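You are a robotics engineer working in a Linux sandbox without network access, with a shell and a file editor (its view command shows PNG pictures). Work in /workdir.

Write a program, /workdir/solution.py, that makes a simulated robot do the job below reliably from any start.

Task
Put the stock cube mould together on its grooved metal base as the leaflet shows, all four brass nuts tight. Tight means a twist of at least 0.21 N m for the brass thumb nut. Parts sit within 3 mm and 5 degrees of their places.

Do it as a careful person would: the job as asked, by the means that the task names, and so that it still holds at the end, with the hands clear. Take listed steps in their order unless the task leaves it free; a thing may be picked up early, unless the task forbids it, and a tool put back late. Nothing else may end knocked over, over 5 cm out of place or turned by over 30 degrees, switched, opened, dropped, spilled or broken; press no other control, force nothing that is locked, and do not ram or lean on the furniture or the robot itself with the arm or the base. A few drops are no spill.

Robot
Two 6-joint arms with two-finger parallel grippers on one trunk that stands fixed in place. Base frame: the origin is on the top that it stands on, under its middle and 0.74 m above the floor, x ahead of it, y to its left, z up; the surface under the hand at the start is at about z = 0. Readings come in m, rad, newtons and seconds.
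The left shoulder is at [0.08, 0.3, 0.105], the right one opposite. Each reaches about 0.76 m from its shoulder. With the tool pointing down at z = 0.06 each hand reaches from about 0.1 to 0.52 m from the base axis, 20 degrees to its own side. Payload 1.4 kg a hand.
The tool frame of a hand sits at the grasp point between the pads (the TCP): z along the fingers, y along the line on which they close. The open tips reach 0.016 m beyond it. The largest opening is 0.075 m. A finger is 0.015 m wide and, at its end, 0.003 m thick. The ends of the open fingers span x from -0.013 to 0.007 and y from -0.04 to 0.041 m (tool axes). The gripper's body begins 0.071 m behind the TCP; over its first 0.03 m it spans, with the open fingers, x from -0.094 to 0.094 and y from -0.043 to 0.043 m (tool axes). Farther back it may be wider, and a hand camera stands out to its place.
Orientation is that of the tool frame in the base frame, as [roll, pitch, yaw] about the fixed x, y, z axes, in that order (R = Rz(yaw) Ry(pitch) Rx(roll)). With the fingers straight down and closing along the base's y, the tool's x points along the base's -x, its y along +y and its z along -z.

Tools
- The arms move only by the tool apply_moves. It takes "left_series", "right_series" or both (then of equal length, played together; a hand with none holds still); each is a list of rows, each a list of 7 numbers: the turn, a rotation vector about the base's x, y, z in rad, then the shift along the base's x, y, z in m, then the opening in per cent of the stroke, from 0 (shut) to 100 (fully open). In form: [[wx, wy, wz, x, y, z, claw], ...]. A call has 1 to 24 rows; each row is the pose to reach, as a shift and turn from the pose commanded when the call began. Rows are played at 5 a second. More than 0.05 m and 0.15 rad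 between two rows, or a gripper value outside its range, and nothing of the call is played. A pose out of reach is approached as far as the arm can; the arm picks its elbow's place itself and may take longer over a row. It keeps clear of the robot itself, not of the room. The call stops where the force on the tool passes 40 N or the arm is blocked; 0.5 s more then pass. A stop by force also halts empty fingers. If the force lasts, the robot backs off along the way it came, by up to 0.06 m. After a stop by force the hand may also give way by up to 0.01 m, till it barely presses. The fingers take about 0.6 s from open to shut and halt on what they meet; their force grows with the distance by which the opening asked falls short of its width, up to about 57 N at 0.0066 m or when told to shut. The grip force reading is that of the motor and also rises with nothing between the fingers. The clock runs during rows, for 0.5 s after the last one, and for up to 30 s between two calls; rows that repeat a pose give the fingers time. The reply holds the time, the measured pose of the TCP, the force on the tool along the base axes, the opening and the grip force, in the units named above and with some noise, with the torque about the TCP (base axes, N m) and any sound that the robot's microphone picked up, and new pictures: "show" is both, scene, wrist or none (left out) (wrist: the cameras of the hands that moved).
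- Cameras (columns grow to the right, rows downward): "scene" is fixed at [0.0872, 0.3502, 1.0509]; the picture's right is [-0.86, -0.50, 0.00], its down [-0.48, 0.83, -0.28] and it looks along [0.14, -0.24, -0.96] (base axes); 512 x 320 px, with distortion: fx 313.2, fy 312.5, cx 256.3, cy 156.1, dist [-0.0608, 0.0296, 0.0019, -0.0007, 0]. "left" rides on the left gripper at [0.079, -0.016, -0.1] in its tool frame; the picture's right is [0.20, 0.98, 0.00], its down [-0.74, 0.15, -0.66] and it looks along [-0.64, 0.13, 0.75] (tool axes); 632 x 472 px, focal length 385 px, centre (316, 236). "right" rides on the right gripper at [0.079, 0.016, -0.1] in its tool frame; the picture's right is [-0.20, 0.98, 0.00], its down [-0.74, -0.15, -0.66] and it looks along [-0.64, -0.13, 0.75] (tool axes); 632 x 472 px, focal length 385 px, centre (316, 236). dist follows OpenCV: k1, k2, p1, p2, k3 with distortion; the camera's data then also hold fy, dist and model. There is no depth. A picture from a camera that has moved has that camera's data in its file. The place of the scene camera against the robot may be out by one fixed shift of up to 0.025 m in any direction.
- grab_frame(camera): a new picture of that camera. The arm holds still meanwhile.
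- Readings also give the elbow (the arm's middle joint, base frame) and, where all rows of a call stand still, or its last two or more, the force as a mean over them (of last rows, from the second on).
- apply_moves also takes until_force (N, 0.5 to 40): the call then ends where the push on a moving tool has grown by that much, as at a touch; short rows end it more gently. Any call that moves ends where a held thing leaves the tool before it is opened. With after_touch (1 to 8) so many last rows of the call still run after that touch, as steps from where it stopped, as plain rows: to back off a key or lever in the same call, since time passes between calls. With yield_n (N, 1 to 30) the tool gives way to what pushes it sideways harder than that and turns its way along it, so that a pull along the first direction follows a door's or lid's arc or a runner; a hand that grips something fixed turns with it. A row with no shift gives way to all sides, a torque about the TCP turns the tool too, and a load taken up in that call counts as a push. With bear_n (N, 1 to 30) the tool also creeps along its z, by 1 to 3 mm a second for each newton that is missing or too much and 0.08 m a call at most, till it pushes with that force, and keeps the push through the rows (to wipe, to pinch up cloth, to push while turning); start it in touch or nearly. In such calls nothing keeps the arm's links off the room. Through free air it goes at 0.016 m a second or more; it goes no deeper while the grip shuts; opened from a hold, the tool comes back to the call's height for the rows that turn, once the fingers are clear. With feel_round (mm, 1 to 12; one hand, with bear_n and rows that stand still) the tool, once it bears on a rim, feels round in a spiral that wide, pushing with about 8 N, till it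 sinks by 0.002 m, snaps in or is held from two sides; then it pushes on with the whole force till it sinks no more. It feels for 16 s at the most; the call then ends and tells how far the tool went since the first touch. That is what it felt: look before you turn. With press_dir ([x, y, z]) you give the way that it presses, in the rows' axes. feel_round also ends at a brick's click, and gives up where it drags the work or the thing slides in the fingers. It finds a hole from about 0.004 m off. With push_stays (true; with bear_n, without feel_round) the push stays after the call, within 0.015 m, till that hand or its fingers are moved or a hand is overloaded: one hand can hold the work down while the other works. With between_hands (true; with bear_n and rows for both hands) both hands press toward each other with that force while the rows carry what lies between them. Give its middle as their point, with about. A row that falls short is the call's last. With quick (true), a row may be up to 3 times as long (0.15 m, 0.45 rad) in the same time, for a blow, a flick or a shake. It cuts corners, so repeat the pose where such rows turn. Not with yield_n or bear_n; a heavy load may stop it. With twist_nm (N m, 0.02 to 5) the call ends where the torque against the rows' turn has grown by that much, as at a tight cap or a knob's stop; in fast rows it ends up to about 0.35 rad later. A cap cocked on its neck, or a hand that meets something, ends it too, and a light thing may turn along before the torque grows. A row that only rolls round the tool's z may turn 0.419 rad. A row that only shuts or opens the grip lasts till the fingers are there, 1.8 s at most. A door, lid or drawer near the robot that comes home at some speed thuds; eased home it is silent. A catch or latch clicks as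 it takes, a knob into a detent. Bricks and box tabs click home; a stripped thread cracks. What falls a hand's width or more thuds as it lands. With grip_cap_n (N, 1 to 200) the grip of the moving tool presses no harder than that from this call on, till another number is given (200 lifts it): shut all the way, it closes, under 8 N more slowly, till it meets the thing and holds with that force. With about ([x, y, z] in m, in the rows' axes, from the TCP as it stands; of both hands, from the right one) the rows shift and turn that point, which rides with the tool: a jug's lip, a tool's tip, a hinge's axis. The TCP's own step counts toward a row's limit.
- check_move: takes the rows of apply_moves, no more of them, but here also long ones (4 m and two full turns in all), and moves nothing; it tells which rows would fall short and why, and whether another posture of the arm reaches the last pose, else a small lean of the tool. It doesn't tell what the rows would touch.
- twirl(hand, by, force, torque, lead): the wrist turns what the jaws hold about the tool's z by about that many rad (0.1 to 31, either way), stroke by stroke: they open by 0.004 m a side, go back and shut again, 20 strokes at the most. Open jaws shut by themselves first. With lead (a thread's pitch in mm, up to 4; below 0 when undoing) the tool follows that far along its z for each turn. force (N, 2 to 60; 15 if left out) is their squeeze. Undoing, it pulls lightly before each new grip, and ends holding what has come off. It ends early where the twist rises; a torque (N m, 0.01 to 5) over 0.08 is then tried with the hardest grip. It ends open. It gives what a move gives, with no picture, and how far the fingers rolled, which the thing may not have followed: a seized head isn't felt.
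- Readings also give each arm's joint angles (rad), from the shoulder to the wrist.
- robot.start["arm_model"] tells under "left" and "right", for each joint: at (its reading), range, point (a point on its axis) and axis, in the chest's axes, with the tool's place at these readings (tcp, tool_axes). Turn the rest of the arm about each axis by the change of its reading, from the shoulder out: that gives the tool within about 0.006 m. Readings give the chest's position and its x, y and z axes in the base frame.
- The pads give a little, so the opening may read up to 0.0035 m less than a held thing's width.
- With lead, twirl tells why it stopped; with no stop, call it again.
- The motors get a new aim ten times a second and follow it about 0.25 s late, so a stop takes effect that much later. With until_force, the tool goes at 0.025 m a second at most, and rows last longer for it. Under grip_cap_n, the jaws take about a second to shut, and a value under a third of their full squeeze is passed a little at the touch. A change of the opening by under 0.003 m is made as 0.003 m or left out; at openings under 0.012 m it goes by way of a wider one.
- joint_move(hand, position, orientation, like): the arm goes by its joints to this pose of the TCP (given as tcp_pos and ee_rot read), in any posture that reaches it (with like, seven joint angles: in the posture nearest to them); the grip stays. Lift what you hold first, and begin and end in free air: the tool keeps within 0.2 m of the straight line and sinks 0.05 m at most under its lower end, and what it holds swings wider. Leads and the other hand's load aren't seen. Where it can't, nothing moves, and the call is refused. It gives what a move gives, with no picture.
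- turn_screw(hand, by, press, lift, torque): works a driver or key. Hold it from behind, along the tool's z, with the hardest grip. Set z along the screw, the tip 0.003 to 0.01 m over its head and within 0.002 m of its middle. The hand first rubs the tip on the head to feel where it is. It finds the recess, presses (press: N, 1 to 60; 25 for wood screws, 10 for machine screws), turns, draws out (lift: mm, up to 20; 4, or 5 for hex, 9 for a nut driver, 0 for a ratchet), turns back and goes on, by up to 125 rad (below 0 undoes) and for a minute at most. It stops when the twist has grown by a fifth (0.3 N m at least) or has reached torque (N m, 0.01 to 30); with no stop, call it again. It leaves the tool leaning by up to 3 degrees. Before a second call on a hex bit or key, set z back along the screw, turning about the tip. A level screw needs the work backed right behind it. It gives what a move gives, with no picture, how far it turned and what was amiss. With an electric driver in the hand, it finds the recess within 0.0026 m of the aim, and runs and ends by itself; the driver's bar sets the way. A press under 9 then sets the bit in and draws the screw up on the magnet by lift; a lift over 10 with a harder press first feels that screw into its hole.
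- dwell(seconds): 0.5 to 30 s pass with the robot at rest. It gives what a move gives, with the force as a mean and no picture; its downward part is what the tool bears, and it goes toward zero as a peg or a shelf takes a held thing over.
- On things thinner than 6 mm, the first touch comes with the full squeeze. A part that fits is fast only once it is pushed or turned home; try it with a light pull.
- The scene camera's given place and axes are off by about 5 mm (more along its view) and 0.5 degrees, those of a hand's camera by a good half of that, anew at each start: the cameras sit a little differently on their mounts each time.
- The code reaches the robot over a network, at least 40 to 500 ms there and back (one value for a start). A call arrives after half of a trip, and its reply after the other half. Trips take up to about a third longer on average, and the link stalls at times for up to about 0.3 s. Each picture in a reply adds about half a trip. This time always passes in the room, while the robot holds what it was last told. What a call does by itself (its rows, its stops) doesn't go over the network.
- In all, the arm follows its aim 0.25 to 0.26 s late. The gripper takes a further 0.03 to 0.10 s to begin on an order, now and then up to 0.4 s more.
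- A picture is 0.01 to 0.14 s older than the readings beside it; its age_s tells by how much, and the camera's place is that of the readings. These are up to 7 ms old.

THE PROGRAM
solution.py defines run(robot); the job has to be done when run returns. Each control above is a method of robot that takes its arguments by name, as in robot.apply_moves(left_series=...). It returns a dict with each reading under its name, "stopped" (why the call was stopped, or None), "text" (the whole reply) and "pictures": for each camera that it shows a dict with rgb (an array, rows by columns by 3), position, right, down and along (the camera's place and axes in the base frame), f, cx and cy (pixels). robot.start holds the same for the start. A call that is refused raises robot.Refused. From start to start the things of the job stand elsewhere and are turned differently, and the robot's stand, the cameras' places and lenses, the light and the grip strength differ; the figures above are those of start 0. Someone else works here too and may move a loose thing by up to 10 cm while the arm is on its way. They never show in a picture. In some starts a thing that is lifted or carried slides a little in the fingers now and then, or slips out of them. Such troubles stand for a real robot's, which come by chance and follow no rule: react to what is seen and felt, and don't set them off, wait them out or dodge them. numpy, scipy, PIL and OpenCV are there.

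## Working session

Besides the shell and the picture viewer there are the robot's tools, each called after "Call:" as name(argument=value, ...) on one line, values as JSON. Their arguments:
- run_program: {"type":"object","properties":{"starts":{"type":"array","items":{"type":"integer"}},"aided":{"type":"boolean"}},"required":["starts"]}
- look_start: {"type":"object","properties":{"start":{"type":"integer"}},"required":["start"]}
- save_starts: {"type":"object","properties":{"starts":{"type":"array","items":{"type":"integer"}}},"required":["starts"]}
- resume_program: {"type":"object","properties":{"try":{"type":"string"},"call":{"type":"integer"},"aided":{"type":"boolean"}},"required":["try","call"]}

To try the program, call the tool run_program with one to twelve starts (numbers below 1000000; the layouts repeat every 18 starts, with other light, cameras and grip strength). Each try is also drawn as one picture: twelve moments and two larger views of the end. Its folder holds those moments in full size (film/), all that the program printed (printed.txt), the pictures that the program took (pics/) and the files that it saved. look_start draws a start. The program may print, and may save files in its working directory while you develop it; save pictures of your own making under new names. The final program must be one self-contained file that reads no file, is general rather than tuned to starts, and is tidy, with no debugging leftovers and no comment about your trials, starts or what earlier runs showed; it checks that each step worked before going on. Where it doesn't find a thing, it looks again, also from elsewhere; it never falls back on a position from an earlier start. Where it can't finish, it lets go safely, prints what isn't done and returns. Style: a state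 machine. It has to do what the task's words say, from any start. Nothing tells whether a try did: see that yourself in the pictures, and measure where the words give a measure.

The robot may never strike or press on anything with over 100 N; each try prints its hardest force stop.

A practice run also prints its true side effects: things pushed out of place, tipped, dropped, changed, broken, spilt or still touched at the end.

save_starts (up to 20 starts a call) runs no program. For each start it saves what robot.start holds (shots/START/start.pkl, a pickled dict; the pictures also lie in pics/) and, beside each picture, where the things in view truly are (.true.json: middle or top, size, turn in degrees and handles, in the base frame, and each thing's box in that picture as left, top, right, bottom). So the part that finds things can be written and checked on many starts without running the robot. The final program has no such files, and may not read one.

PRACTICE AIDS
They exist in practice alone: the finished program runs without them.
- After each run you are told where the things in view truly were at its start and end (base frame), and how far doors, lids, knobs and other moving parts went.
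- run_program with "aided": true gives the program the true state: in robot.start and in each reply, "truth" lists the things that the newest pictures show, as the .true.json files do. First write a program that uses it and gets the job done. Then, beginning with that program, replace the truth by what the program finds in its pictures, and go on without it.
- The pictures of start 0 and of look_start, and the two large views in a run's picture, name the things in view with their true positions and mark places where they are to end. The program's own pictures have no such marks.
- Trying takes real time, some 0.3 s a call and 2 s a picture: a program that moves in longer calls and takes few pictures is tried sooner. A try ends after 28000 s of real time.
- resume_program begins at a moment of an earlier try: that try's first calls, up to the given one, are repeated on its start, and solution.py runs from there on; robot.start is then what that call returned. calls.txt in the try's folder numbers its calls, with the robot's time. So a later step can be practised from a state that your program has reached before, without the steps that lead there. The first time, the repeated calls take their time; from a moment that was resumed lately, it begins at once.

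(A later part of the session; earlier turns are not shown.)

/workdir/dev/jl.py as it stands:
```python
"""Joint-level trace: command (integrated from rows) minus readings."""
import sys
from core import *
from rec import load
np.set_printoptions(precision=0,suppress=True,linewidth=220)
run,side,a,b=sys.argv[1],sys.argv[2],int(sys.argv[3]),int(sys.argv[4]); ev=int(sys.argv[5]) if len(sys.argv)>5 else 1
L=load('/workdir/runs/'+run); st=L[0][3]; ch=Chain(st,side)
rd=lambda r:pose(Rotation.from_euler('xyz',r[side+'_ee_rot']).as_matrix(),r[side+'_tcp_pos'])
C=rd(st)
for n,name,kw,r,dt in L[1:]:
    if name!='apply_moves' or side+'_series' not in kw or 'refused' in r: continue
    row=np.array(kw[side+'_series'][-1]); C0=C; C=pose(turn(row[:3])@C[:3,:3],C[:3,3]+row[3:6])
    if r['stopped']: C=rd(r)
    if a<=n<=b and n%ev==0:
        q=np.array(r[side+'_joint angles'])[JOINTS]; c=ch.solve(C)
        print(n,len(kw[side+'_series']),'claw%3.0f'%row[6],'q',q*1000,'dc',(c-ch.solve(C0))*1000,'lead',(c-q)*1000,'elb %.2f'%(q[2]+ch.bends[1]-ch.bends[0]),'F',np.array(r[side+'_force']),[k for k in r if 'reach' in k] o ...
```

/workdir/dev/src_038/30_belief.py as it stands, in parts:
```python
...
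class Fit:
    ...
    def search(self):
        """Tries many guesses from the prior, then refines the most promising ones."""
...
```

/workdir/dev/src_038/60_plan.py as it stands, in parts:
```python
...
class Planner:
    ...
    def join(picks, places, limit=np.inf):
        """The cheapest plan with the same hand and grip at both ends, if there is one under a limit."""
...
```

```bash
cd /workdir; cat src/80_job.py; sed -n 1,60p src/40_arm.py | grep -n "STIFF\|DEAD_BAND\|BACKLASH\|PLAY"
```

```text
# ----------------------------------------------------------------------------------------------
# The job
# ----------------------------------------------------------------------------------------------

# Sweeps of the hands (radius and spin), each of which shows the table from another side.
SWEEPS = ((0.22, 0.0), (0.2, -1.4), (0.14, 0.0), (0.2, 1.4))
PATIENCE = 12
# Where the machine goes on to when one of its last states fails.
WAY_OUT = {"give_up": "set_down", "set_down": "clear", "clear": "report"}


class Job:
    """The state machine. Each state is a method that gives the name of the next one."""

    def __init__(self, robot):
        self.robot, self.bench = robot, Bench(robot)
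        self.state = "survey"
        self.kind = self.wanted = self.plan = self.fitting = self.trouble = None
        self.detours = self.searches = self.sweeps = 0
        self.rounds = collections.Counter()

    def run(self):
        while self.state:
            try:
                self.state = getattr(self, self.state)()
            except (Setback, self.robot.Refused) as trouble:
                print(f"{self.state}: {trouble}")
                self.trouble, self.detours = trouble, self.detours + 1
                self.state = WAY_OUT.get(self.state, "give_up" if self.detours > PATIENCE else "recover")

    def survey(self):
        for hand in self.bench.hands:
            hand.calibrate(self.robot.start["pictures"][hand.side])
        self.bench.glance(self.robot.start["pictures"]["scene"])
        self.bench.sweep()
        for kind in self.bench.missing():
            self.bench.visit_hints(kind)
        return "choose"

    def choose(self):
        """Finds the step that is due. A part that stays missing waits, as the others of its kind may be hiding it."""
        bench = self.bench
        self.kind = next((kind for kind in LEAFLET if bench.open_seats(kind)), None)
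        needed = [bench.base] if bench.held() or not self.kind else [bench.base, *(part.root() for part in bench.things[self.kind])]
        self.wanted = next((thing.kind for thing in needed if thing.local is None), None)
        if self.wanted == "base" or self.wanted and (self.searches < 2 or not self.at_hand()):
            return "search"
        return "consider" if self.kind else "screw"

    def at_hand(self):
        return [part for part in self.bench.belief.known(self.kind) if part not in self.bench.seated(self.kind)]

    def search(self):
        bench = self.bench
        bench.park()
        bench.glance(self.robot.grab_frame(camera="scene")["pictures"]["scene"])
        bench.visit_hints(self.wanted)
        if self.wanted in bench.missing():
            self.sweeps += 1
            if self.wanted in LOOKS:
                bench.sweep(*SWEEPS[(self.sweeps - 1) % len(SWEEPS)])
            bench.visit_hints(self.wanted, 0.09 + 0.07 * (self.searches % 3))
        if self.wanted in bench.missing():
            self.searches += 1
            raise Setback(f"a {self.wanted} is still missing")
        return "choose"

    def consider(self):
        """Plans the next move. What is held comes first, then what lies loose on the base."""
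        bench, held = self.bench, self.bench.held()
        parts = [held] if held else self.at_hand()
        parts = [part for part in parts if covers(bench.base.shape, bench.base.pose(), part.pose())] or parts
        seats = sorted(bench.open_seats(self.kind), key=lambda seat: -apart(where(seat), parts[0].root().pose()))
        seats = [seat for seat in seats if astray(parts[0], seat)[0] < 0.014] or seats
        plan = parts[0].kind == self.kind and bench.planner.plan(parts, seats[:1] if self.kind.endswith("slat") else seats)
        self.plan = plan or held and bench.planner.aside(held)
        if not self.plan:
            if not held:
                bench.forget(parts[0].root())
            raise Setback(f"no way was found to bring a {self.kind} to its place")
        self.fitting = Fitting(bench, self.plan)
        if not held:
            return "pick"
        return "carry" if self.plan.meeting is None else "hand_over"

    def pick(self):
        self.bench.pick(self.plan)
        return "consider" if self.plan.grip in SIDE_GRIPS[self.kind] else "carry"

    def hand_over(self):
        self.bench.hand_over(self.plan)
        return "carry"

    def carry(self):
        if not self.fitting.interlocked():
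            self.fitting.carry()
        return "fit"

    def fit(self):
        self.fitting.fit()
        return "release"

    def release(self):
        self.fitting.release()
        return "inspect"

    def inspect(self):
        self.fitting.inspect()
        if self.plan.target.seat:
            return "progress"
        self.detours += 1
        return "give_up" if self.detours > PATIENCE else "choose"

    def screw(self):
        """Goes round the nuts three times: to run them down, to tighten them, and to make sure that they stayed tight."""
        nut = min(self.bench.seated("nut"), key=lambda nut: (self.rounds[nut], nut.pose()[1, 3]))
        if self.rounds[nut] == 3:
            return "clear"
        if self.rounds[nut] == 0:
            Screwing(self.bench, nut).run_down()
        else:
            Screwing(self.bench, nut).tighten()
        self.rounds[nut] += 1
        return "progress"

    def progress(self):
        self.detours = self.searches = 0
        self.bench.planner.mishaps.clear()
        return "choose"

    def recover(self):
        bench = self.bench
        bench.planner.mishaps += [(hand, hand.pose()) for hand in bench.unparked]
        if bench.held() and self.fitting.interlocked():
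            return "release"
        if isinstance(self.trouble, Lost) and self.trouble.part is bench.held():
            self.trouble.part.loosen(2 * SLIPPED)
        elif isinstance(self.trouble, Lost):
            bench.forget(self.trouble.part)
        for hand in bench.unparked:
            bench.retreat(hand)
        return "regrip" if isinstance(self.trouble, Misfit) and not self.kind.endswith("slat") else "choose"

    def regrip(self):
        """Sets down a part that wouldn't go in, to be taken anew: it may have shifted in the fingers unseen."""
        bench = self.bench
        if not (plan := bench.held() and bench.planner.aside(bench.held())):
            return "choose"
        self.plan, self.fitting = plan, Fitting(bench, plan)
        return "carry"

    def give_up(self):
        """Puts a part that is still held into a rack or onto the table."""
        bench = self.bench
        if bench.held() and not self.fitting.interlocked():
            for hand in bench.unparked:
                bench.retreat(hand)
            bench.park()
            plan = bench.held() and bench.planner.aside(bench.held())
            if not plan:
                return "set_down"
            self.fitting = Fitting(bench, plan)
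            self.fitting.carry()
            self.fitting.fit()
        if bench.held():
            self.fitting.release()
        return "clear"

    def set_down(self):
        """Lowers a part that couldn't be put away until it touches something."""
        if part := self.bench.held():
            hand = part.parent
            hand.go(raised(hand.pose(), -apply(hand.pose(), hand.loaded_points())[:, 2].min()), 0.005, until_force=6)
        return "clear"

    def clear(self):
        for hand in self.bench.unparked:
            hand.held = None
            self.bench.retreat(hand)
        self.bench.park()
        return "report"

    def report(self):
        undone = [f"{count} x {kind} not in place" for kind in LEAFLET if (count := len(self.bench.open_seats(kind)))]
        if loose := sum(self.rounds[nut] < 2 for nut in self.bench.things["nut"]):
            undone.append(f"{loose} x nut not tight")
        print("Not done: " + ", ".join(undone) if undone else "The mould is together and its four nuts are tight.")


def run(robot):
    Job(robot).run()
11:DEAD_BAND = np.array([0.006, 0.0115, 0.0095, 0.0105, 0.01, 0.0065])
12:BACKLASH = np.array([0.0023, 0.0, 0.0, 0.0007, 0.002, 0.0007])
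13:STIFFNESS = np.array([90.0, 95.0, 95.0, 10.0, 11.0, 10.0])
15:OFFSETS, SAGS, PLAY = (0.01, 0.012, 0.02, 0.05, 0.04, 0.06), (0.028, 0.03, 0.04, 0.03), spread(0.0012, 0.004)
```

```bash
cd /workdir; sed -n 1,300p src/70_bench.py
```

```text
# ----------------------------------------------------------------------------------------------
# The bench: moving about, keeping an eye on the parts, finding and gripping them
# ----------------------------------------------------------------------------------------------

CARRY_HEIGHT = 0.108
SHAKEN = spread(0.003, 0.01)
# The pads centre what they hold, and let it slide and swivel only in their own plane.
GRIPPED = spread((0.001, 0.0004, 0.0008), (0.01, 0.015, 0.006))
SLIPPED = spread((0.0015, 0.0003, 0.004), (0.005, 0.1, 0.005))
# How high over its seat a part may seem to be and still be home: about half of what it stands out when caught.
HOME = {"long slat": 0.0035, "cross slat": 0.0035, "lid": 0.0035, "bar": 0.007, "nut": 0.003}

View = collections.namedtuple("View", "hand picture q")


def eye_of(view):
    return view.hand.pose_at(view.q) @ view.hand.camera.local


def covers(shape, T, other):
    """Whether a shape lying at T covers the middle of another pose."""
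    return (np.abs(apply(inverse(T), other[:3, 3])[:2]) < np.array(shape.size[:2]) / 2 + 0.006).all()


def astray(part, target):
    """How far a part's underside is off a target at most, whichever way round it fits: sideways, and upward."""
    outline, off = part.shape.outline(), inverse(where(target)) @ part.pose()
    outline = outline[outline[:, 2] == 0]
    spin = yaw_of(off) if part.kind == "nut" else np.pi * round(yaw_of(off) / np.pi)
    shifts = apply(off @ flat(yaw=-spin), outline) - outline
    return np.abs(shifts[:, :2]).max(), shifts[:, 2].max()


def is_home(part, target):
    sideways, upward = astray(part, target)
    centred = sideways < 0.004 and (part.kind != "lid" or apart(part.pose(), where(target)) < 0.0025)
    return centred and -0.01 < upward < HOME[part.kind] and tilt_of(part.pose()) < 0.07


def play_in_seat(kind):
    if kind.endswith("slat"):
        return spread((0.0005, 0.0005, 0.0001), (0.015, 0.001, 0.003))
    if kind == "nut":
        return spread((0.0003, 0.0003, 0.001), 0.005)
    return spread((0.001, 0.001, 0.0004), (0.005, 0.005, 0.008))


def lodge(part, parent, local):
    part.seat = local
    part.put(parent, local, play_in_seat(part.kind))


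class Bench:
    def __init__(self, robot):
        self.robot, self.belief = robot, Belief()
        self.hands = [Hand(robot, self.belief, side) for side in SIDES]
        self.room = Room(self.belief, self.hands)
        self.planner = Planner(self.belief, self.hands, self.room)
        self.things = {kind: [self.belief.part(kind) for _ in range(count)] for kind, (count, _) in LOOKS.items()}
        self.base = self.things["base"][0]
        for size in ("long", "cross"):
            rack = self.things[size + " rack"][0]
            self.things[size + " slat"] = [self.belief.part(size + " slat") for _ in rack.shape.slots]
            for slat, y in zip(self.things[size + " slat"], rack.shape.slots):
                lodge(slat, rack, flat(0, y, RACK_FLOOR))
        self.hints, self.last_seen = {kind: [] for kind in SHAPES}, {}
        self.unparked = []

    def held(self):
        return next((hand.held for hand in self.hands if hand.held), None)

    def seated(self, kind):
        return [part for part in self.things[kind] if part.parent is self.base and part.seat is not None]

    def open_seats(self, kind):
        return [Target(self.base, seat, True) for seat in LEAFLET[kind]
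                if all(apart(seat, part.seat) > 0.01 for part in self.seated(kind))]

    # Moving about

    @staticmethod
    def headroom(hand, T):
        """How far a hand at T has to rise for it and its load to clear all parts."""
        return max(0.0, CARRY_HEIGHT - apply(T, hand.loaded_points())[:, 2].min())

    def park(self, but=None):
        """Takes the empty hands out of the way."""
        for hand in [hand for hand in self.unparked if hand is not but and not hand.held]:
            self.swing(hand, hand.parked())
            self.unparked.remove(hand)

    def travel(self, hand, goal, opening=None):
        self.park(but=hand)
        if hand not in self.unparked:
            self.unparked.append(hand)
        self.swing(hand, goal, opening)

    def swing(self, hand, goal, opening=None):
        """Goes up, over and down to a pose, by a way that the robot allows. Empty fingers take an opening on the way."""
        claw = hand.claw if opening is None or hand.held else 100 * opening / STROKE
        for out, over in itertools.product(*[hand.exits(T, self.headroom(hand, T)) for T in (hand.pose(), goal)]):
            up = [hand.posture(T) for T in hand.line(out)]
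            down = [hand.posture(shifted(goal, (over - goal)[:3, 3] * share)) for share in (1, 0.5, 0)]
            way = self.crossing(hand, up[-1], down[0]) + down[1:]
            if not hand.barred(up + way):
                hand.follow(up + way, [hand.claw] * len(up) + [claw] * len(way))
                return
        self.planner.mishaps.append((hand, goal))
        raise OutOfReach(f"the {hand.side} arm finds no way to {goal[:3, 3].round(3)}")

    def crossing(self, hand, first, last):
        """The joint readings between two postures: the straight way if it is clear, or else the clearest."""
        points, drawn_in, ways = hand.loaded_points(), hand.posture(hand.stance(0, 0.2)), []
        for stops in ([], [np.r_[last[0], first[1:]]], [np.r_[first[0], last[1:]]],
                      [np.r_[q[0], drawn_in[1:5], q[5]] for q in (first, last)], [np.r_[0, q[1:]] for q in (first, last)]):
            stops = [first, *stops, last]
            way = [q for a, b in zip(stops, stops[1:]) for q in np.linspace(a, b, int(np.abs(b - a).max() / 0.15) + 2)[1:]]
            gap = min(min(self.room.clearance(apply(hand.pose_at(q), points), [hand.held]), hand.leeway(q) / 2) for q in way)
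            ways.append((gap - 0.002 * len(stops), way))
            if gap > 0.012:
                break
        return max(ways, key=lambda way: way[0])[1]

    def rise(self, hand):
        """Draws a hand straight up out of the work, as far as it can go."""
        if (height := min(0.04, self.headroom(hand, hand.pose()))) > 0.005:
            with contextlib.suppress(OutOfReach):
                hand.go(raised(hand.pose(), height), 0.012)

    def retreat(self, hand):
        """Gets a hand clear after a mishap. It keeps only a part that it truly carries."""
        if hand.held:
            hand.open_to(0, 3)
            if hand.opening < 0.002:
                self.forget(hand.held)
                hand.held = None
        if hand.held is None and hand.claw == 0:
            hand.relax()
            hand.open_to(hand.opening + 0.014, 2, grip_cap_n=200)
        if self.held() is not hand.held and apart(hand.pose(), self.held().pose()) < 0.1:
            hand.go(hand.pose() @ flat(z=-0.05), 0.012)
        self.rise(hand)

    # Keeping an eye on the parts

    def in_view(self, hand):
        """The known parts near a hand, with those that sit in something set back to their seats."""
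        parts = [part for part in self.belief.known() if apart(part.root().pose(), hand.pose()) < 0.36]
        for part in parts:
            if part.seat is not None:
                lodge(part, part.parent, part.seat)
        return parts

    def sight(self, hand, *need, doubts=(), alone=(), may_hide=None):
        """Takes a picture in which the parts in need, with all that they are in or hold, have to be as believed."""
        picture, held = hand.look(), [hand.held] if hand.held else []
        if held and hand.opening < 0.002:
            raise Lost(hand.held)
        groups = [self.belief.family(part) for part in need] + [[part] for part in (*alone, *held)]
        parts = list(dict.fromkeys(self.in_view(hand) + sum(groups, [])))
        doubts = [{hand: SHAKEN, **{part: SLIPPED / 2 for part in held}}, *({part: 2 * SLIPPED} for part in held),
                  *doubts, {hand: 2.5 * SHAKEN}]
        return self.belief.observe(picture, hand.camera, parts, groups, doubts, may_hide)

    def watch(self, hand, part, may_hide=None):
        """Looks at the held part, if any, and at a part that someone may have moved, if any."""
        root = part and part.root()
        if part and self.sight(hand, part, alone={part} - {root}, doubts=[{root: lying(0.012, 0.15)}], may_hide=may_hide):
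            return
        if hand.held and not self.sight(hand):
            raise Lost(hand.held)
        if part:
            raise Lost(part if part is not root and self.sight(hand, root) else root)

    def recount(self, picture, hand, part):
        """Tries a part at its echoes, as slots look alike and so does a bar along its length. Gives the match that is kept."""
        before, results = self.belief.save(), []
        for shift in (np.zeros(3), *part.shape.echoes):
            part.local = part.local @ flat(*shift)
            part.loosen(spread(0.002 * (shift != 0), 0) + (part is hand.held) * SLIPPED / 4)
            match = Match.of(self.belief.learn(picture, hand.camera, self.belief.family(part)).values())
            results.append((match.evidence() - 400 * np.linalg.norm(shift), match, self.belief.save() if shift.any() else before))
            self.belief.restore(before)
        _, match, saved = max(results, key=lambda result: result[0])
        self.belief.restore(saved)
        return match

    @staticmethod
    def aim(hand, goal, look, rounds=2, **bounds):
        """Looks and corrects until the tool is at goal(), which changes with each look."""
        for _ in range(rounds):
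            look()
            if not hand.settle(goal(), **bounds):
                return

    # Finding parts

    def missing(self):
        return [kind for kind, things in self.things.items() if any(part.local is None for part in things)]

    def forget(self, part):
        self.last_seen[part], self.hints[part.kind] = part.pose(), []
        part.parent = part.local = part.seat = None

    def lost(self, kind):
        """The missing parts of a kind that have been seen before."""
        return [part for part in self.things[kind] if part.local is None and part in self.last_seen]

    def may_have_fallen(self, kind):
        return kind in GRIPS and bool(self.lost(kind))

    def taken(self, T):
        """Whether a known part lies at this place."""
        return any(covers(part.shape, part.pose(), T) for part in self.belief.parts if part.on_table())

    def sightings(self, picture, eye, kind):
        added = {part.shape.colour: 0.7 for part in self.belief.family(self.things[kind][0])} if kind == "base" else {}
        return sightings(picture, eye, kind, {**added, **LOOKS[kind][1]}) if kind in LOOKS else []

    def confirm(self, view, kind, place, own):
        """Takes a missing part to lie near a place if its edges show there. The place may be the view's own sighting."""
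        hand, part = view.hand, next(part for part in self.things[kind] if part.local is None)
        yaws = (0.0, np.pi) if part in self.last_seen and len(self.belief.family(part)) > 1 else (0.0,)
        others, before, results = self.in_view(hand), self.belief.save(), []
        for yaw in yaws:
            part.put(None, place @ flat(yaw=yaw), lying(0.014, 0.12))
            if own:
                part.tie(hand.camera)
            family = self.belief.family(part)
            matches = self.belief.observe(view.picture, hand.camera, others + family, [family], [{hand: SHAKEN}])
            if matches and part.shape.echoes:
                matches = [self.recount(view.picture, hand, part)]
            found, doubt, after = part.local, self.belief.doubt(part, hand.camera), self.belief.save()
            self.belief.restore(before)
            shows = matches and matches[0].good(0.62 if kind == "nut" else 0.7, 40)
            if shows and doubt[:2].max() < 0.004 and not self.taken(found):
                results.append((matches[0].edges, after))
        if results:
            self.belief.restore(max(results, key=lambda result: result[0])[1])
            for other in self.belief.known("bar", "nut"):
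                if other is not part and other.on_table() and covers(part.shape, part.local, other.pose()):
                    self.forget(other)

    @staticmethod
    def view(hand):
        return View(hand, hand.look(), hand.q)

    def review(self, views):
        """Learns what some views show of the known parts."""
        for view in views:
            view.hand.recall(view.q)
            if known := self.in_view(view.hand):
                self.belief.observe(view.picture, view.hand.camera, known, [known], [{view.hand: SHAKEN}])

    def seek(self, view, kind, fresh):
        """Tries the hints for a kind of part that a view's fresh sightings bear out."""
        view.hand.recall(view.q)
        tried, hints = [], self.hints[kind] + [(0.7, self.last_seen[part]) for part in self.lost(kind)]
        for _, place in sorted(hints, key=lambda hint: -hint[0]):
            outline = apply(inverse(eye_of(view)) @ place, SHAPES[kind].outline())
            shown = view.picture.lookup(view.picture.free, view.picture.pixels(outline)).mean() > 0.65
            backed = any(apart(place, T) < 0.05 and merit > 0.55 for merit, T in fresh)
            repeated = any(apart(place, T) < 0.02 and abs(wrap(yaw_of(place) - yaw_of(T), np.pi)) < 0.2 for T in tried)
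            if kind in self.missing() and shown and backed and not repeated and not self.taken(place) and len(tried) < 4:
                tried.append(place)
                self.confirm(view, kind, place, any(place is T for _, T in fresh))

    def hunt(self, views, part, place):
        """Looks round a place for a part that may lie any way up, or may have dropped into a seat or a slot.

        If something like the part shows, but not well in every view, it gives that pose as a lead.
        """
        hunt, shape, others = Hunt(self.room, part.shape), part.shape, self.belief.known(part.kind)
        for view in views:
            self.review([view])
            hunt.add(view.picture, view.hand.camera, self.in_view(view.hand))
        targets = self.planner.slots(part) + (self.open_seats(part.kind) if self.base.local is not None else [])
        guesses = [*hunt.likeliest(place, 6), place, *(T for _, T in self.hints[part.kind])]
        guesses = sorted((T for guess in guesses for T in (guess, overturned(shape, guess))), key=hunt.merit_of)[-11:]
        guesses += [self.last_seen[part], *sorted(map(where, targets), key=hunt.merit_of)[-2:]]
        results = []

        def attempt(guess):
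            part.put(None, guess, spread(0.003, 0.06))
            matches = []
            for view in views[1:] + views:
                view.hand.recall(view.q)
                parts = list(dict.fromkeys([part, *self.in_view(view.hand)]))
                matches.append(self.belief.learn(view.picture, view.hand.camera, parts)[part])
            matches, merit = matches[-len(views):], hunt.merit_of(part.local)
            match = Match.of(matches)
            alone = all(np.linalg.norm(apply(part.local - other.pose(), hunt.middle)) > 0.008 for other in others)
            sure = match.good(0.7) and all(match.good(0.45, 18) for match in matches)
            credit = alone * (merit > 0.2) * above_table(apply(part.local, shape.edges[:, :3])[:, 2].min())
            results.append((credit * match.good(0.6, 60) * match.evidence(), sure))
            return results[-1][0]

        if not self.belief.settle_on(guesses, attempt):
```

```bash
cd /workdir; cat src/55_hunt.py; cd dev; OMP_NUM_THREADS=1 python3 jl.py 038_start454 left 303 336 | cut -c1-200
```

```text
# ----------------------------------------------------------------------------------------------
# Hunting for a part that may have fallen any way up, onto anything
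# ----------------------------------------------------------------------------------------------

def overturned(shape, T):
    """The pose in which a part fills the same room upside down."""
    return T @ pose(turn(EX * np.pi), EZ * shape.size[2])


def plainest(kind, T):
    """Of the poses in which a part looks the same: a bar's with its top up, a nut's with its y level."""
    if kind == "nut":
        return flat(*T[:3, 3], np.arctan2(T[1, 2], T[0, 2])) @ pose(turn(EY * tilt_of(T)), 0)
    return overturned(SHAPES[kind], T) if kind == "bar" and T[2, 2] < 0 else T


def above_table(lowest):
    """From 0 to 1: how credible it is that a part's lowest point seems to be at this height."""
    return np.exp(-(np.minimum(lowest, 0) / 0.006) ** 2)


class Hunt:
    """Scores many poses against the edges that no known part accounts for. Poses are turns and middles here."""

    def __init__(self, room, shape):
        belief = self.belief = room.belief
        self.shape, self.shots = shape, []
        self.open_ground = 1 - cv2.dilate(np.uint8(room.heights > 0.03), disc(0.03))
        self.middle = EZ * shape.size[2] / 2
        self.rows = shape.edges[np.linspace(0, len(shape.edges) - 1, 70).astype(int)]
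        self.rows[:, :3] -= self.middle
        low, high = shape.solids[0]
        self.spots = belief.random.uniform(0.9 * low + 0.1 * high, 0.1 * low + 0.9 * high, (12, 3)) - self.middle

    def add(self, picture, camera, parts):
        """Adds a picture that shows these known parts."""
        explained = np.zeros_like(picture.free)
        if parts:
            fit = Fit(self.belief, picture, camera, parts, np.zeros(STATES))
            points, directions = fit.placed(np.array(fit.seen))
            ends = np.stack([picture.pixels(points + reach * directions) for reach in (-0.002, 0.002)], 1)
            cv2.polylines(explained, list(ends.round().astype(np.int32)), False, 1, 4)
        eye = camera.pose()
        self.shots.append((picture, inverse(eye), self.ground_in(picture, eye), picture.edge_distances(explained)))

    def ground_in(self, picture, eye):
        """Which pixels look toward open ground, and not at the leaflet or past the table."""
        pixels = np.dstack(np.meshgrid(np.arange(picture.width), np.arange(picture.height)))
        rays = (pixels - picture.centre) / picture.focal @ eye[:3, :2].T + eye[:3, 2]
        spots = eye[:2, 3] + rays[..., :2] * eye[2, 3] / np.maximum(-rays[..., 2:], 1e-3)
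        return self.open_ground[cells_of(spots.reshape(-1, 2))].reshape(picture.free.shape)

    def relief(self):
        """How high the known parts stand over each cell."""
        heights = np.zeros(CELLS.shape[:2], np.float32)
        boxes = [apply(part.pose(), list(itertools.product(*solid.T)))
                 for part in self.belief.known() for solid in part.shape.solids]
        for corners in sorted(boxes, key=lambda corners: corners[:, 2].max()):
            cv2.fillConvexPoly(heights, cv2.convexHull(np.int32(np.c_[cells_of(corners)[::-1]])), corners[:, 2].max())
        return heights

    def scatter(self, places):
        """Random poses in which the part would rest at these places."""
        random, count = self.belief.random, len(places)
        rolls, yaws = random.uniform(0, 2 * np.pi, (2, count))
        rolls -= (random.random(count) < 0.6) * (rolls % (np.pi / 2))
        points = self.rows[:, :3] @ Rotation.from_euler("xz", np.c_[rolls, yaws]).as_matrix().transpose(0, 2, 1)
        lifts = self.relief[cells_of((points[..., :2] + places[:, None]).reshape(-1, 2))].reshape(count, -1) - points[..., 2]
        pitches = np.linspace(-0.8, 0.8, 13) * np.abs(np.linspace(-0.8, 0.8, 13))
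        heights = np.array([(lifts + self.rows[:, 0] * np.tan(pitch)).max(1) for pitch in pitches])
        return Rotation.from_euler("xyz", np.c_[rolls, pitches[heights.argmin(0)], yaws]).as_matrix(), np.c_[places, heights.min(0)]

    def merit(self, turns, middles, width):
        """From 0 to 1: how well the part's edges and its colour show at each pose.

        It can't be in the table or the leaflet, and the leaflet's lines only count for a part that is perched on another.
        """
        possible = above_table(middles[:, 2] + (turns[:, 2] @ self.rows[:, :3].T).min(1)) * self.open_ground[cells_of(middles)]
        sums, perched = np.zeros((4, len(turns))), self.relief[cells_of(middles)][:, None] > 0.015
        for picture, into, ground, distances in self.shots:
            axes, shifts = (into[:3, :3] @ turns).transpose(0, 2, 1), apply(into, middles)[:, None]
            points = self.rows[:, :3] @ axes + shifts
            facing = np.minimum(*[(self.rows[:, k:k + 3] @ axes * points).sum(2) for k in (6, 9)]) < 0
            pixels = picture.pixels(points)
            along = picture.pixels(points + 1e-3 * self.rows[:, 3:6] @ axes) - pixels
            shown = picture.lookup(picture.free, pixels) * (picture.lookup(ground, pixels) | perched) * facing * self.rows[:, 12]
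            hits = picture.hits(distances, pixels, np.arctan2(along[..., 0], -along[..., 1]), width)
            shares = picture.lookup(picture.colours(), picture.pixels(self.spots @ axes + shifts)).sum(1, dtype=float)
            sums += (hits * shown).sum(1), shown.sum(1), shares[:, self.shape.colour], shares.sum(1)
        return possible * sums[0] / (sums[1] + 15) * np.minimum(0.15 + 1.2 * sums[2] / (sums[3] + 1), 1)

    def likeliest(self, place, count):
        """The best few poses round a place that differ from each other."""
        random, length = self.belief.random, self.shape.size[0]
        batches = [self.scatter(random.normal(place[:2, 3], width, (2000, 2))) for width in np.linspace(0.02, 0.12, 30)]
        merits = np.concatenate([self.merit(*batch, 7.0) for batch in batches])
        turns, middles = (np.concatenate(half) for half in zip(*batches))
        for keep, width in zip(np.geomspace(700, 40, 14).astype(int), np.geomspace(7, 2, 14)):
            best, size = np.argsort(-merits)[:keep], 2400 // keep
            noise = random.normal(size=(keep, size, 6)) * np.linspace(0, 1, size)[:, None]
            noise = noise.reshape(-1, 6) * spread(0.0006, (0.04, 0.0012 / length, 0.0012 / length)) * width
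            turns = np.repeat(turns[best], size, 0) @ Rotation.from_rotvec(noise[:, 3:]).as_matrix()
            middles = np.repeat(middles[best], size, 0) + noise[:, :3] + turns[:, :, 0] * noise[::-1, :1] * length * 15
            merits = self.merit(turns, middles, width)
            best = merits.reshape(keep, size).argmax(1) + np.arange(keep) * size
            turns, middles, merits = turns[best], middles[best], merits[best]
        found = []
        while len(found) < count and merits.max() > 0.15:
            R, middle = turns[merits.argmax()], middles[merits.argmax()]
            found.append(pose(R, middle - R @ self.middle))
            merits[(np.linalg.norm(middles - middle, axis=1) < 0.006) & (np.abs(turns[:, :, 2] @ R[:, 2]) > 0.95)] = 0
        return found

    def merit_of(self, T):
        return self.merit(T[None, :3, :3], apply(T, [self.middle]), 3.0)[0]
303 1 claw  0 q [ 939.  738.  965. 1093. 1918.  749.] dc [0. 0. 0. 0. 0. 0.] lead [ -4. -17.   1.  -6.   4.  -2.] elb 0.72 F [ 2. -2.  0.] 
304 1 claw  0 q [ 934.  740.  983. 1072. 1908.  752.] dc [ -2.  31.  10. -15. -16.  14.] lead [-1. 12. -6.  0. -2.  9.] elb 0.74 F [-4.  5. -3.] 
305 1 claw  0 q [ 941.  740.  988. 1080. 1909.  756.] dc [15. -2. -0. 24.  0.  0.] lead [  6.  10. -11.  16.  -3.   5.] elb 0.75 F [-0.  1.  0.] 
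306 2 claw  0 q [ 944.  744.  986. 1073. 1920.  754.] dc [  1.   2.  22. -39.  22. -10.] lead [  4.   7.  12. -16.   8.  -4.] elb 0.75 F [-0. -1.  0.] 
307 1 claw  0 q [ 944.  744.  986. 1073. 1920.  754.] dc [0. 0. 0. 0. 0. 0.] lead [  4.   7.  12. -16.   8.  -4.] elb 0.75 F [-0.  1.  0.] 
308 20 claw  0 q [ 937.  744.  990. 1073. 1927.  757.] dc [-11. -26.   5.   4.  -1.   1.] lead [  0. -18.  13. -12.  -0.  -5.] elb 0.75 F [ 2. -5.  0.] 
309 2 claw  0 q [ 939.  744.  990. 1070. 1920.  757.] dc [  1.  -1.   1.  -9. -15.  -0.] lead [ -1. -20.  14. -18.  -8.  -6.] elb 0.75 F [ 3. -4.  1.] 
310 1 claw  0 q [ 939.  744.  990. 1070. 1920.  757.] dc [0. 0. 0. 0. 0. 0.] lead [ -1. -20.  14. -18.  -8.  -6.] elb 0.75 F [ 2. -3.  0.] 
311 20 claw  0 q [ 937.  749.  988. 1065. 1929.  756.] dc [-1.  3. -0.  8. 18.  1.] lead [ -0. -22.  16.  -6.   1.  -3.] elb 0.75 F [ 1. -0. -1.] 
312 2 claw  0 q [ 939.  744.  997. 1058. 1920.  756.] dc [  1.  -5.   4. -12. -16.  -1.] lead [ -1. -22.  10. -10.  -6.  -4.] elb 0.76 F [ 2. -3.  1.] 
313 1 claw  0 q [ 939.  744.  997. 1058. 1920.  756.] dc [0. 0. 0. 0. 0. 0.] lead [ -1. -22.  10. -10.  -6.  -4.] elb 0.76 F [ 3. -3. -0.] 
314 20 claw  0 q [ 939.  745. 1000. 1061. 1930.  757.] dc [ 1.  7. -5. 13. 17.  1.] lead [ -0. -15.   2.  -0.   1.  -3.] elb 0.76 F [ 3. -3.  1.] 
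315 2 claw  0 q [ 944.  745. 1007. 1052. 1922.  756.] dc [ 13.   0.   7. -15. -16.  -1.] lead [  7. -15.   2.  -6.  -7.  -3.] elb 0.77 F [ 3. -3.  0.] 
316 2 claw  0 q [ 948.  744. 1019. 1045. 1922.  756.] dc [-1.  0. 10. -9. -1. -1.] lead [  3. -14.  -0.  -8.  -8.  -3.] elb 0.78 F [ 2. -4.  1.] 
317 1 claw  0 q [ 948.  744. 1019. 1045. 1922.  756.] dc [0. 0. 0. 0. 0. 0.] lead [  3. -14.  -0.  -8.  -8.  -3.] elb 0.78 F [ 3. -4. -0.] 
318 2 claw  0 q [ 942.  745. 1023. 1040. 1922.  756.] dc [-12.  -1.  15. -14.   2.   1.] lead [ -4. -15.  10. -17.  -6.  -2.] elb 0.78 F [ 2. -2.  0.] 
319 2 claw  0 q [ 942.  744. 1028. 1035. 1922.  756.] dc [-0. -1.  5. -5. -1. -1.] lead [ -4. -15.  11. -18.  -7.  -3.] elb 0.79 F [ 3. -6.  1.] 
320 1 claw  0 q [ 942.  745. 1028. 1035. 1922.  756.] dc [0. 0. 0. 0. 0. 0.] lead [ -4. -16.  11. -18.  -7.  -3.] elb 0.79 F [ 1. -2.  1.] 
321 1 claw  0 q [ 942.  745. 1028. 1035. 1922.  756.] dc [0. 0. 0. 0. 0. 0.] lead [ -4. -16.  11. -18.  -7.  -3.] elb 0.79 F [ 1. -2.  0.] 
322 2 claw  0 q [ 942.  745. 1028. 1035. 1922.  756.] dc [-0.  1.  2. -2.  1.  2.] lead [ -4. -16.  13. -20.  -5.  -0.] elb 0.79 F [ 1. -2.  0.] 
323 1 claw  0 q [ 942.  745. 1026. 1035. 1922.  756.] dc [0. 0. 0. 0. 0. 0.] lead [ -4. -16.  15. -20.  -5.  -0.] elb 0.79 F [ 0. -1. -1.] 
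324 20 claw  0 q [ 939.  747. 1033. 1031. 1916.  759.] dc [-0.  1. -4. 10. -2.  0.] lead [ -1. -17.   4.  -6.  -2.  -3.] elb 0.79 F [ 1. -0. -1.] 
325 2 claw  0 q [ 939.  744. 1044. 1018. 1918.  759.] dc [ -0.  -1.  13. -20.   1.  -1.] lead [ -1. -15.   6. -13.  -2.  -4.] elb 0.80 F [-0. -0.  0.] 
326 1 claw  0 q [ 941.  744. 1044. 1018. 1918.  759.] dc [0. 0. 0. 0. 0. 0.] lead [ -3. -15.   6. -13.  -2.  -4.] elb 0.80 F [ 1. -2.  1.] 
327 20 claw  0 q [ 937.  749. 1040. 1019. 1918.  757.] dc [-0.  3. -2.  9. -2. -1.] lead [  1. -17.   8.  -5.  -4.  -3.] elb 0.80 F [ 3. -3.  0.] 
328 2 claw  0 q [ 944.  742. 1054. 1009. 1918.  756.] dc [ 13.  -1.   9. -17.   1.  -0.] lead [  7. -11.   3. -11.  -4.  -2.] elb 0.81 F [ 3. -5.  1.] 
329 1 claw  0 q [ 944.  744. 1054. 1009. 1920.  757.] dc [0. 0. 0. 0. 0. 0.] lead [  7. -13.   3. -11.  -6.  -3.] elb 0.81 F [ 2. -3.  0.] 
330 20 claw  0 q [ 941.  745. 1065. 1002. 1923.  754.] dc [-10.  -8.  17.  18.  -2.   3.] lead [ -0. -22.   9.  13. -10.   3.] elb 0.82 F [ 5. -6. -1.] 
331 2 claw  0 q [ 942.  740. 1075.  988. 1923.  756.] dc [  1.  -3.  11. -40.   2.   1.] lead [  0. -20.  10. -13.  -9.   3.] elb 0.83 F [-0.  0. -0.] 
332 1 claw  0 q [ 942.  740. 1075.  988. 1923.  756.] dc [0. 0. 0. 0. 0. 0.] lead [  0. -20.  10. -13.  -9.   3.] elb 0.83 F [ 1. -1. -1.] 
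333 1 claw  0 q [ 942.  740. 1075.  988. 1923.  756.] dc [0. 0. 0. 0. 0. 0.] lead [  0. -20.  10. -13.  -9.   3.] elb 0.83 F [-0. -2. -0.] 
334 1 claw  0 q [ 941.  740. 1065.  997. 1922.  754.] dc [  0.  -0. -16.  13.   4.   0.] lead [  1. -20.   4.  -9.  -4.   5.] elb 0.82 F [-1.  1. -2.] 
335 2 claw 21 q [ 941.  740. 1061.  997. 1920.  756.] dc [0. 0. 0. 0. 0. 0.] lead [  1. -20.   8.  -9.  -2.   3.] elb 0.82 F [ 0. -1. -1.] 
336 4 claw 21 q [ 941.  754.  873. 1161. 1918.  754.] dc [  -1.   45. -197.  176.   -0.   -1.] lead [ 1. 11. -2.  4. -0.  4.] elb 0.63 F [-2.  4. -2.] 
```

```bash
cd /workdir; cat > dev/cs.py <<'E'
import re,sys,glob
for f in sorted(sum([glob.glob(f'/workdir/runs/{r}_start*/dbg.txt') for r in sys.argv[2:]],[])):
    cur=None;out=[]
    for l in open(f):
        m=re.match(r'\[(\d+)\] (\S+) (.*)',l)
        if not m: continue
        n,k,r=int(m[1]),m[2],m[3]
        if k=='PLAN': plan=r
        if k=='STATE' and r.startswith('fit'):
            cur=dict(n=n,plan=plan,ev=[])
        elif cur and k=='rel':
            cur['h']=float(re.sub(r'[\[\]]',' ',r).split()[2])
        elif cur and k=='trace': cur['ev'].append(round(cur.get('h',99)))
        elif cur and k=='STATE':
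            cur['end']=r.split()[0]; cur['m']=n
            if sys.argv[1] in cur['plan']:
                p=re.search(r"'(left|right)'.*'tilt', (?:np.float64\()?([-\d.]+)",cur['plan'])
                out.append(f"{p[1][0]}{p[2]}:{','.join(map(str,cur['ev']))}>{cur.get('h',99):.1f}"+('' if cur['end']=='release' else '!'+str(cur['n'])))
            cur=None
    print(f.split('/')[-2],' '.join(out))
E
python3 dev/cs.py "cross slat" 038 037 035 034 033 032 031 | cut -c1-220; sed -n 300,433p src/70_bench.py
```

```text
031_start306 l0.1:>99.0 l0.1:>99.0 l0.1:>99.0 l0.1:>99.0 l0.1:>99.0 l0.1:>99.0
031_start309 l0.4:>99.0 l0.2:>99.0 l0.1:>99.0 l0.1:>99.0 l0.1:>99.0 l0.1:>99.0
031_start314 l0.0:>99.0 l0.0:>99.0 l0.0:>99.0 l0.0:>99.0 l0.0:>99.0 l0.0:>99.0
031_start315 l0.2:>99.0 l0.2:>99.0 l0.2:>99.0 l0.2:>99.0 l0.2:>99.0 l0.2:>99.0
031_start316 l0.6:>99.0 l0.6:>99.0 l0.5:>99.0 l0.4:>99.0 l0.3:>99.0 l0.3:>99.0
031_start319 l0.1:>99.0 l0.0:>99.0 l0.0:>99.0 l0.0:>99.0 l0.1:>99.0 l0.0:>99.0
033_start365 
035_start197 l0.5:>99.0 l0.4:>99.0 l0.2:>99.0 l0.2:>99.0 l0.1:>99.0 l0.1:>99.0
035_start316 l0.6:>99.0 l0.6:>99.0 l0.5:>99.0 l0.4:>99.0 l0.3:>99.0 l0.3:>99.0
035_start370 l0.6:>99.0 l0.6:>99.0 l0.5:>99.0 l0.4:>99.0 l0.3:>99.0 l0.3:>99.0
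035_start411 l0.1:>99.0 l0.1:>99.0 l0.1:>99.0 l0.1:>99.0 l0.1:>99.0 l0.1:>99.0
035_start414 l0.1:>99.0 l0.1:>99.0 l0.1:>99.0 l0.1:>99.0 l0.1:>99.0 l0.1:>99.0
035_start415 l0.1:>99.0 l0.1:>99.0 l0.1:>99.0 l0.1:>99.0 l0.1:>99.0 l0.1:>99.0
035_start417 l0.4:>99.0 l0.2:>99.0 l0.1:>99.0 l0.1:>99.0 l0.1:>99.0 l0.1:>99.0
035_start423 l0.2:>99.0 l0.2:>99.0 l0.2:>99.0 l0.2:>99.0 l0.2:>99.0 l0.3:>99.0
035_start426 l0.4:>99.0 l0.3:>99.0 l0.2:>99.0 l0.1:>99.0 l0.1:>99.0 l0.1:>99.0
035_start428 l0.0:>99.0 l0.1:>99.0 l0.1:>99.0 l0.1:>99.0 l0.1:>99.0 l0.1:>99.0
037_start432 l0.1:>99.0 l0.1:>99.0 l0.1:>99.0 l0.1:>99.0 l0.1:>99.0 l0.1:>99.0
037_start436 r0.6:>99.0 l0.6:>99.0 l0.5:>99.0 l0.3:>99.0 l0.2:>99.0 l0.2:>99.0
037_start447 l0.1:>99.0 l0.1:>99.0 l0.1:>99.0 l0.1:>99.0 l0.1:>99.0 l0.1:>99.0
038_start450 l0.1:>99.0 l0.1:>99.0 l0.1:>99.0 l0.1:>99.0 l0.1:>99.0 l0.1:>99.0
038_start452 l0.2:>99.0 l0.2:>99.0 l0.1:>99.0 l0.1:>99.0 l0.1:>99.0 l0.1:>99.0
038_start453 l0.4:>99.0 l0.2:>99.0 l0.1:>99.0 l0.1:>99.0 l0.1:>99.0 l0.1:>99.0
038_start454 r0.6:>99.0 l0.6:>99.0 l0.5:>99.0!297 l0.3:>99.0!403 r0.1:>99.0!498 r0.6:>99.0!545 r0.0:>99.0!597 l0.6:>99.0!649
038_start456 r0.4:>99.0 r0.5:>99.0 r0.6:>99.0 r0.6:>99.0 l0.6:>99.0!292 l0.6:>99.0
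038_start460 l0.6:>99.0 l0.6:>99.0 l0.5:>99.0 l0.4:>99.0 l0.3:>99.0 l0.3:>99.0
038_start461 r0.3:>99.0 l0.1:>99.0 l0.1:>99.0 l0.1:>99.0 l0.1:>99.0 l0.1:>99.0
038_start462 l0.4:>99.0 l0.3:>99.0 l0.2:>99.0 l0.1:>99.0 l0.1:>99.0 l0.1:>99.0
038_start463 l0.0:>99.0 l0.0:>99.0 l0.0:>99.0 l0.0:>99.0 l0.0:>99.0 l0.0:>99.0
038_start465 l0.1:>99.0 l0.1:>99.0 l0.1:>99.0 l0.1:>99.0 l0.1:>99.0 l0.1:>99.0
038_start466 l0.0:>99.0 r0.1:>99.0 l0.6:>99.0 l0.5:>99.0 l0.4:>99.0 l0.2:>99.0 l0.1:>99.0
038_start467 l0.5:>99.0 l0.4:>99.0 l0.2:>99.0 l0.2:>99.0 l0.1:>99.0 l0.1:>99.0
        if not self.belief.settle_on(guesses, attempt):
            return None
        T = plainest(part.kind, part.local)
        if not max(results)[1]:
            part.local = None
            return T
        if home := next((target for target in targets if is_home(part, target)), None):
            lodge(part, home.parent, home.local)
        elif apply(T, shape.outline())[:, 2].max() < shape.size[2] + 0.003 and tilt_of(T) < 0.15:
            part.put(None, flat(*T[:2, 3], 0, yaw_of(T)), lying(0.002, 0.03))
        else:
            part.put(None, T, spread(0.002, 0.03))
        return None

    def discover(self, views, hunted=None, place=None):
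        """Looks for the missing parts in some views, and charts the table. Gives the hunt's lead."""
        postures = [hand.q for hand in self.hands]
        self.review(views)
        for kind in self.missing():
            seen = [(view, fresh) for view in views if (fresh := self.sightings(view.picture, eye_of(view), kind))]
            for view, fresh in sorted(seen, key=lambda pair: -pair[1][0][0]):
                self.hints[kind] += fresh
                if kind in self.missing() and not self.may_have_fallen(kind):
                    self.seek(view, kind, fresh)
            if len(views) > 1 and kind not in self.missing():
                self.review([view for view, _ in seen])
        lead = hunted and self.hunt(views, hunted, place)
        self.room.chart([(view.picture, eye_of(view)) for view in views])
        for hand, q in zip(self.hands, postures):
            hand.recall(q)
        return lead

    def glance(self, data):
        """Takes hints from a picture of the scene camera."""
        picture = Picture(data)
        for kind in self.missing():
            self.hints[kind] += self.sightings(picture, picture.place, kind)

    def sweep(self, radius=0.14, spin=0.0):
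        """Swings the hands over the table, looking for parts and mapping what is in the way."""
        views = []
        for hand in self.lookouts():
            for heading in np.linspace(-1.25 if radius < 0.16 else -0.8, PARKED if radius < 0.16 else 0.7, 7):
                with contextlib.suppress(OutOfReach):
                    self.travel(hand, hand.stance(heading, radius, spin * hand.outward), STROKE)
                    views.append(self.view(hand))
        self.discover(views)

    def lookouts(self):
        """The hands to search with: a hand that holds something is not put aside."""
        return [hand for hand in self.hands if hand.held] or self.hands

    def vantages(self, T, back=0.03, height=0.135, hands=None):
        """Hands and poses from which a place can be seen well, the easiest first."""
        options = []
        for hand, spin, tilt in itertools.product(hands or self.lookouts(), (0, -0.8, 0.8, -1.6, 1.6), (0, 0.2, 0.4)):
            yaw = hand.heading_to(T) + spin
            wanted = tool_down(flat(*T[:2, 3], height, yaw)[:3] @ (-back - 0.2 * tilt, 0, 0, 1), yaw, tilt)
            for view in hand.exits(wanted, self.headroom(hand, wanted)):
                x, y, z = apply(inverse(view @ hand.camera.local), T[:3, 3])
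                off_centre = max(0, abs(y / z + 0.12) - 0.27, abs(x) / z - 0.5)
                cost = self.planner.strain(hand, view, 0, STROKE, hand.held) + tilt + 0.3 * abs(spin) + 6 * off_centre
                if cost < BEARABLE:
                    options.append((cost + self.planner.aversion(hand, view), hand, view))
        return [option[1:] for option in sorted(options, key=lambda option: option[0])]

    def visit(self, kind, place, follow_up=True):
        """Takes a closer look at a place, from three sides if a part may have fallen there."""
        hunted, views = self.lost(kind)[0] if self.may_have_fallen(kind) else None, []
        for hand, view in self.vantages(flat(*place[:2, 3]), 0.03 + SHAPES[kind].size[0] / 5):
            if len(views) < (3 if hunted else 1) and all(apart(view @ hand.camera.local, eye_of(other)) > 0.05 for other in views):
                with contextlib.suppress(OutOfReach):
                    self.travel(hand, view, STROKE)
                views.append(self.view(hand))
        if views and (lead := self.discover(views, hunted, place)) is not None and follow_up:
            self.visit(kind, lead, False)

    def visit_hints(self, kind, radius=0.0):
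        """Visits where a missing kind of part was last seen, or a ring round that, and where something like it showed."""
        angles = self.belief.random.uniform(0, 2 * np.pi) + np.arange(3 if radius else 1) * 2 * np.pi / 3
        for place, angle in itertools.product([self.last_seen[part] for part in self.lost(kind)], angles):
            if kind in self.missing():
                self.visit(kind, shifted(place, radius * turn(EZ * angle)[0]))
        for _ in range(3):
            hints = [hint for hint in self.hints[kind] if not self.taken(hint[1])]
            if kind not in self.missing() or not hints:
                return
            place = max(hints, key=lambda hint: hint[0])[1]
            self.visit(kind, place)
            self.hints[kind] = [hint for hint in self.hints[kind] if apart(hint[1], place) > 0.03]

    # Gripping

    def pick(self, plan):
        hand, part, grip = plan.hand, plan.part, plan.grip
        above = apply(inverse(grip.tips), part.shape.outline())[:, 2].max() + 0.009

        def goal(height=0.0):
            return attitude(part) @ flat(yaw=plan.spin) @ shifted(grip.tool, height * grip.tips[:3, 2])

        def look(doubtful=part, within=0.012):
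            expected = part.pose()
            self.watch(hand, part)
            if doubtful.shape.echoes and plan.meeting is None:
                self.recount(hand.picture, hand, doubtful)
            if apart(expected, part.pose()) > within:
                raise Setback(f"the {part.kind} has been moved")

        self.travel(hand, goal(0.06 if plan.meeting is None else STAND_OFF), grip.opening)
        look(part.root(), 0.03)
        hand.go(goal(above))
        self.aim(hand, lambda: goal(above), look, side=0.002, height=0.003, lean=0.03, yaw=0.03)
        hand.go(goal())
        self.aim(hand, goal, look, side=0.0015, height=0.002, lean=0.025, yaw=0.025)
        hand.open_to(0, 2)
        if abs(hand.opening - grip.width) > 0.003:
            hand.open_to(grip.opening, 2)
            raise Setback(f"the fingers didn't close on the {part.kind} as they should")
        tips = inverse(grip.tool) @ grip.tips
        slide = twist_of(inverse(hand.pose() @ tips) @ goal() @ tips) * (1, 0, 1, 0, 1, 0)
        part.seat, hand.held, hand.grip = None, part, grip
        part.put(hand, tips @ step(slide) @ inverse(grip.tips), GRIPPED, grip.tips)

    def hand_over(self, plan):
        """Offers a held part to the plan's hand, and lets go once that has it."""
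        giver = plan.part.parent
        self.rise(giver)
        self.watch(giver, None)
        self.travel(giver, plan.meeting @ inverse(plan.part.local))
        self.watch(giver, None)
        self.pick(plan)
        giver.held = None
        self.retreat(giver)
        self.park()
```

```bash
cd /workdir; sed -i 's/m=re.match(r.\\\[(\\d+)\\\] (\\S+) (.\*).,l)/m=re.match(r"\\[\\s*(\\d+)\\]\\s+(\\S+) (.*)",l)/' dev/cs.py; grep -n "re.match" dev/cs.py; python3 dev/cs.py "cross slat" 038 037 035 034 033 032 031 | cut -c1-260
```

```text
5:        m=re.match(r"\[\s*(\d+)\]\s+(\S+) (.*)",l)
031_start306 l0.1:12>1.2 l0.1:>0.3 l0.1:12>0.2 l0.1:>-0.1 l0.1:>1.1 l0.1:>-0.2
031_start309 l0.4:13>-1.4 l0.2:>1.1 l0.1:32>0.6 l0.1:2>-0.4 l0.1:>-0.0 l0.1:10>-0.5
031_start314 l0.0:29,17,13,3>1.1 l0.0:13>-0.2 l0.0:12>1.1 l0.0:>0.8 l0.0:>0.0 l0.0:12>0.2
031_start315 l0.2:>-0.1 l0.2:11>0.7 l0.2:>-0.5 l0.2:>-0.6 l0.2:>-0.4 l0.2:>-0.6
031_start316 l0.6:>0.1 l0.6:>-0.1 l0.5:32>0.5 l0.4:32,18,12>1.2 l0.3:>-0.5 l0.3:12>1.9
031_start319 l0.1:>-0.2 l0.0:>0.4 l0.0:>-0.1 l0.0:>0.3 l0.1:>0.9 l0.0:2>-0.4
033_start365 
035_start197 l0.5:27,18>0.7 l0.4:8>1.1 l0.2:29,26,19,11,6>2.3 l0.2:>1.0 l0.1:11>0.1 l0.1:>-0.2
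035_start316 l0.6:14>-0.4 l0.6:38,13,13>3.0 l0.5:25,20>-0.4 l0.4:>-0.7 l0.3:33,8>-1.0 l0.3:>1.5
035_start370 l0.6:>0.0 l0.6:24>1.8 l0.5:13>-0.6 l0.4:34,20>0.7 l0.3:>-0.2 l0.3:>-0.2
035_start411 l0.1:>-0.3 l0.1:3>-0.5 l0.1:>-0.5 l0.1:>0.0 l0.1:>0.5 l0.1:>0.4
035_start414 l0.1:2>-0.4 l0.1:2>-0.6 l0.1:>1.0 l0.1:10>-0.3 l0.1:25>1.2 l0.1:28>0.3
035_start415 l0.1:12,12,12>-0.9 l0.1:>0.5 l0.1:>-0.7 l0.1:>1.0 l0.1:>-0.5 l0.1:>-0.2
035_start417 l0.4:20,5>-1.4 l0.2:25,21>-0.4 l0.1:31>0.8 l0.1:11>-0.7 l0.1:>0.9 l0.1:>-0.4
035_start423 l0.2:>-0.7 l0.2:>0.1 l0.2:>-0.9 l0.2:>0.8 l0.2:>0.2 l0.3:10>0.9
035_start426 l0.4:13>1.0 l0.3:27,13>-0.5 l0.2:12>0.4 l0.1:>-0.3 l0.1:>0.5 l0.1:26,23,20,18,15,4>0.1
035_start428 l0.0:>-0.6 l0.1:>0.5 l0.1:>-0.3 l0.1:>1.3 l0.1:>-0.2 l0.1:>-1.2
037_start432 l0.1:>1.2 l0.1:>1.0 l0.1:>-0.5 l0.1:>0.4 l0.1:>0.2 l0.1:>0.7
037_start436 r0.6:>0.2 l0.6:>-0.7 l0.5:12>2.1 l0.3:>0.2 l0.2:12>-1.0 l0.2:13>-0.3
037_start447 l0.1:25>0.1 l0.1:>1.0 l0.1:>-1.1 l0.1:>-0.4 l0.1:24,14>1.4 l0.1:>0.6
038_start450 l0.1:11>-0.9 l0.1:>0.4 l0.1:29,11>2.0 l0.1:>-0.3 l0.1:13>0.8 l0.1:>0.0
038_start452 l0.2:28,25,13>-0.8 l0.2:>-1.2 l0.1:2>-0.4 l0.1:14,12>2.3 l0.1:>0.2 l0.1:>0.4
038_start453 l0.4:25,14,14>0.3 l0.2:2>0.0 l0.1:>-0.7 l0.1:4>0.5 l0.1:>-0.8 l0.1:28,16,8,2>0.2
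038_start454 r0.6:>0.3 l0.6:>1.1 l0.5:28,26,25,16,13,10>7.1!297 l0.3:28,25,15,13,14,13>14.5!403 r0.1:13,13,13,13,13,13>12.8!498 r0.6:14,14,14,14,14,14>13.6!545 r0.0:13,13,13,13,13,13>12.4!597 l0.6:13,13,13,13,13,13>12.9!649
038_start456 r0.4:>-0.2 r0.5:>-0.0 r0.6:20>2.0 r0.6:12>1.3 l0.6:26,26,34,26,19,13>12.0!292 l0.6:>0.4
038_start460 l0.6:12>-0.3 l0.6:33,22,15,9>2.5 l0.5:>0.3 l0.4:29>0.5 l0.3:37,28>-0.9 l0.3:12>-1.6
038_start461 r0.3:>0.7 l0.1:>1.5 l0.1:>0.5 l0.1:2>-0.3 l0.1:17,13>1.5 l0.1:>0.1
038_start462 l0.4:27>-0.9 l0.3:>-0.3 l0.2:32>0.2 l0.1:>1.6 l0.1:12>0.4 l0.1:3>-0.6
038_start463 l0.0:>0.5 l0.0:>-0.0 l0.0:>0.4 l0.0:>0.7 l0.0:>-0.3 l0.0:>1.3
038_start465 l0.1:12>-0.9 l0.1:>-0.1 l0.1:2>-0.8 l0.1:>0.6 l0.1:>-0.1 l0.1:>-0.1
038_start466 l0.0:16>-0.2 r0.1:21>1.5 l0.6:30,31>-0.8 l0.5:>-0.5 l0.4:11>-0.6 l0.2:>-0.0 l0.1:>1.4
038_start467 l0.5:>0.3 l0.4:20,13,12>2.6 l0.2:>0.2 l0.2:>1.4 l0.1:>-0.0 l0.1:>0.7
```

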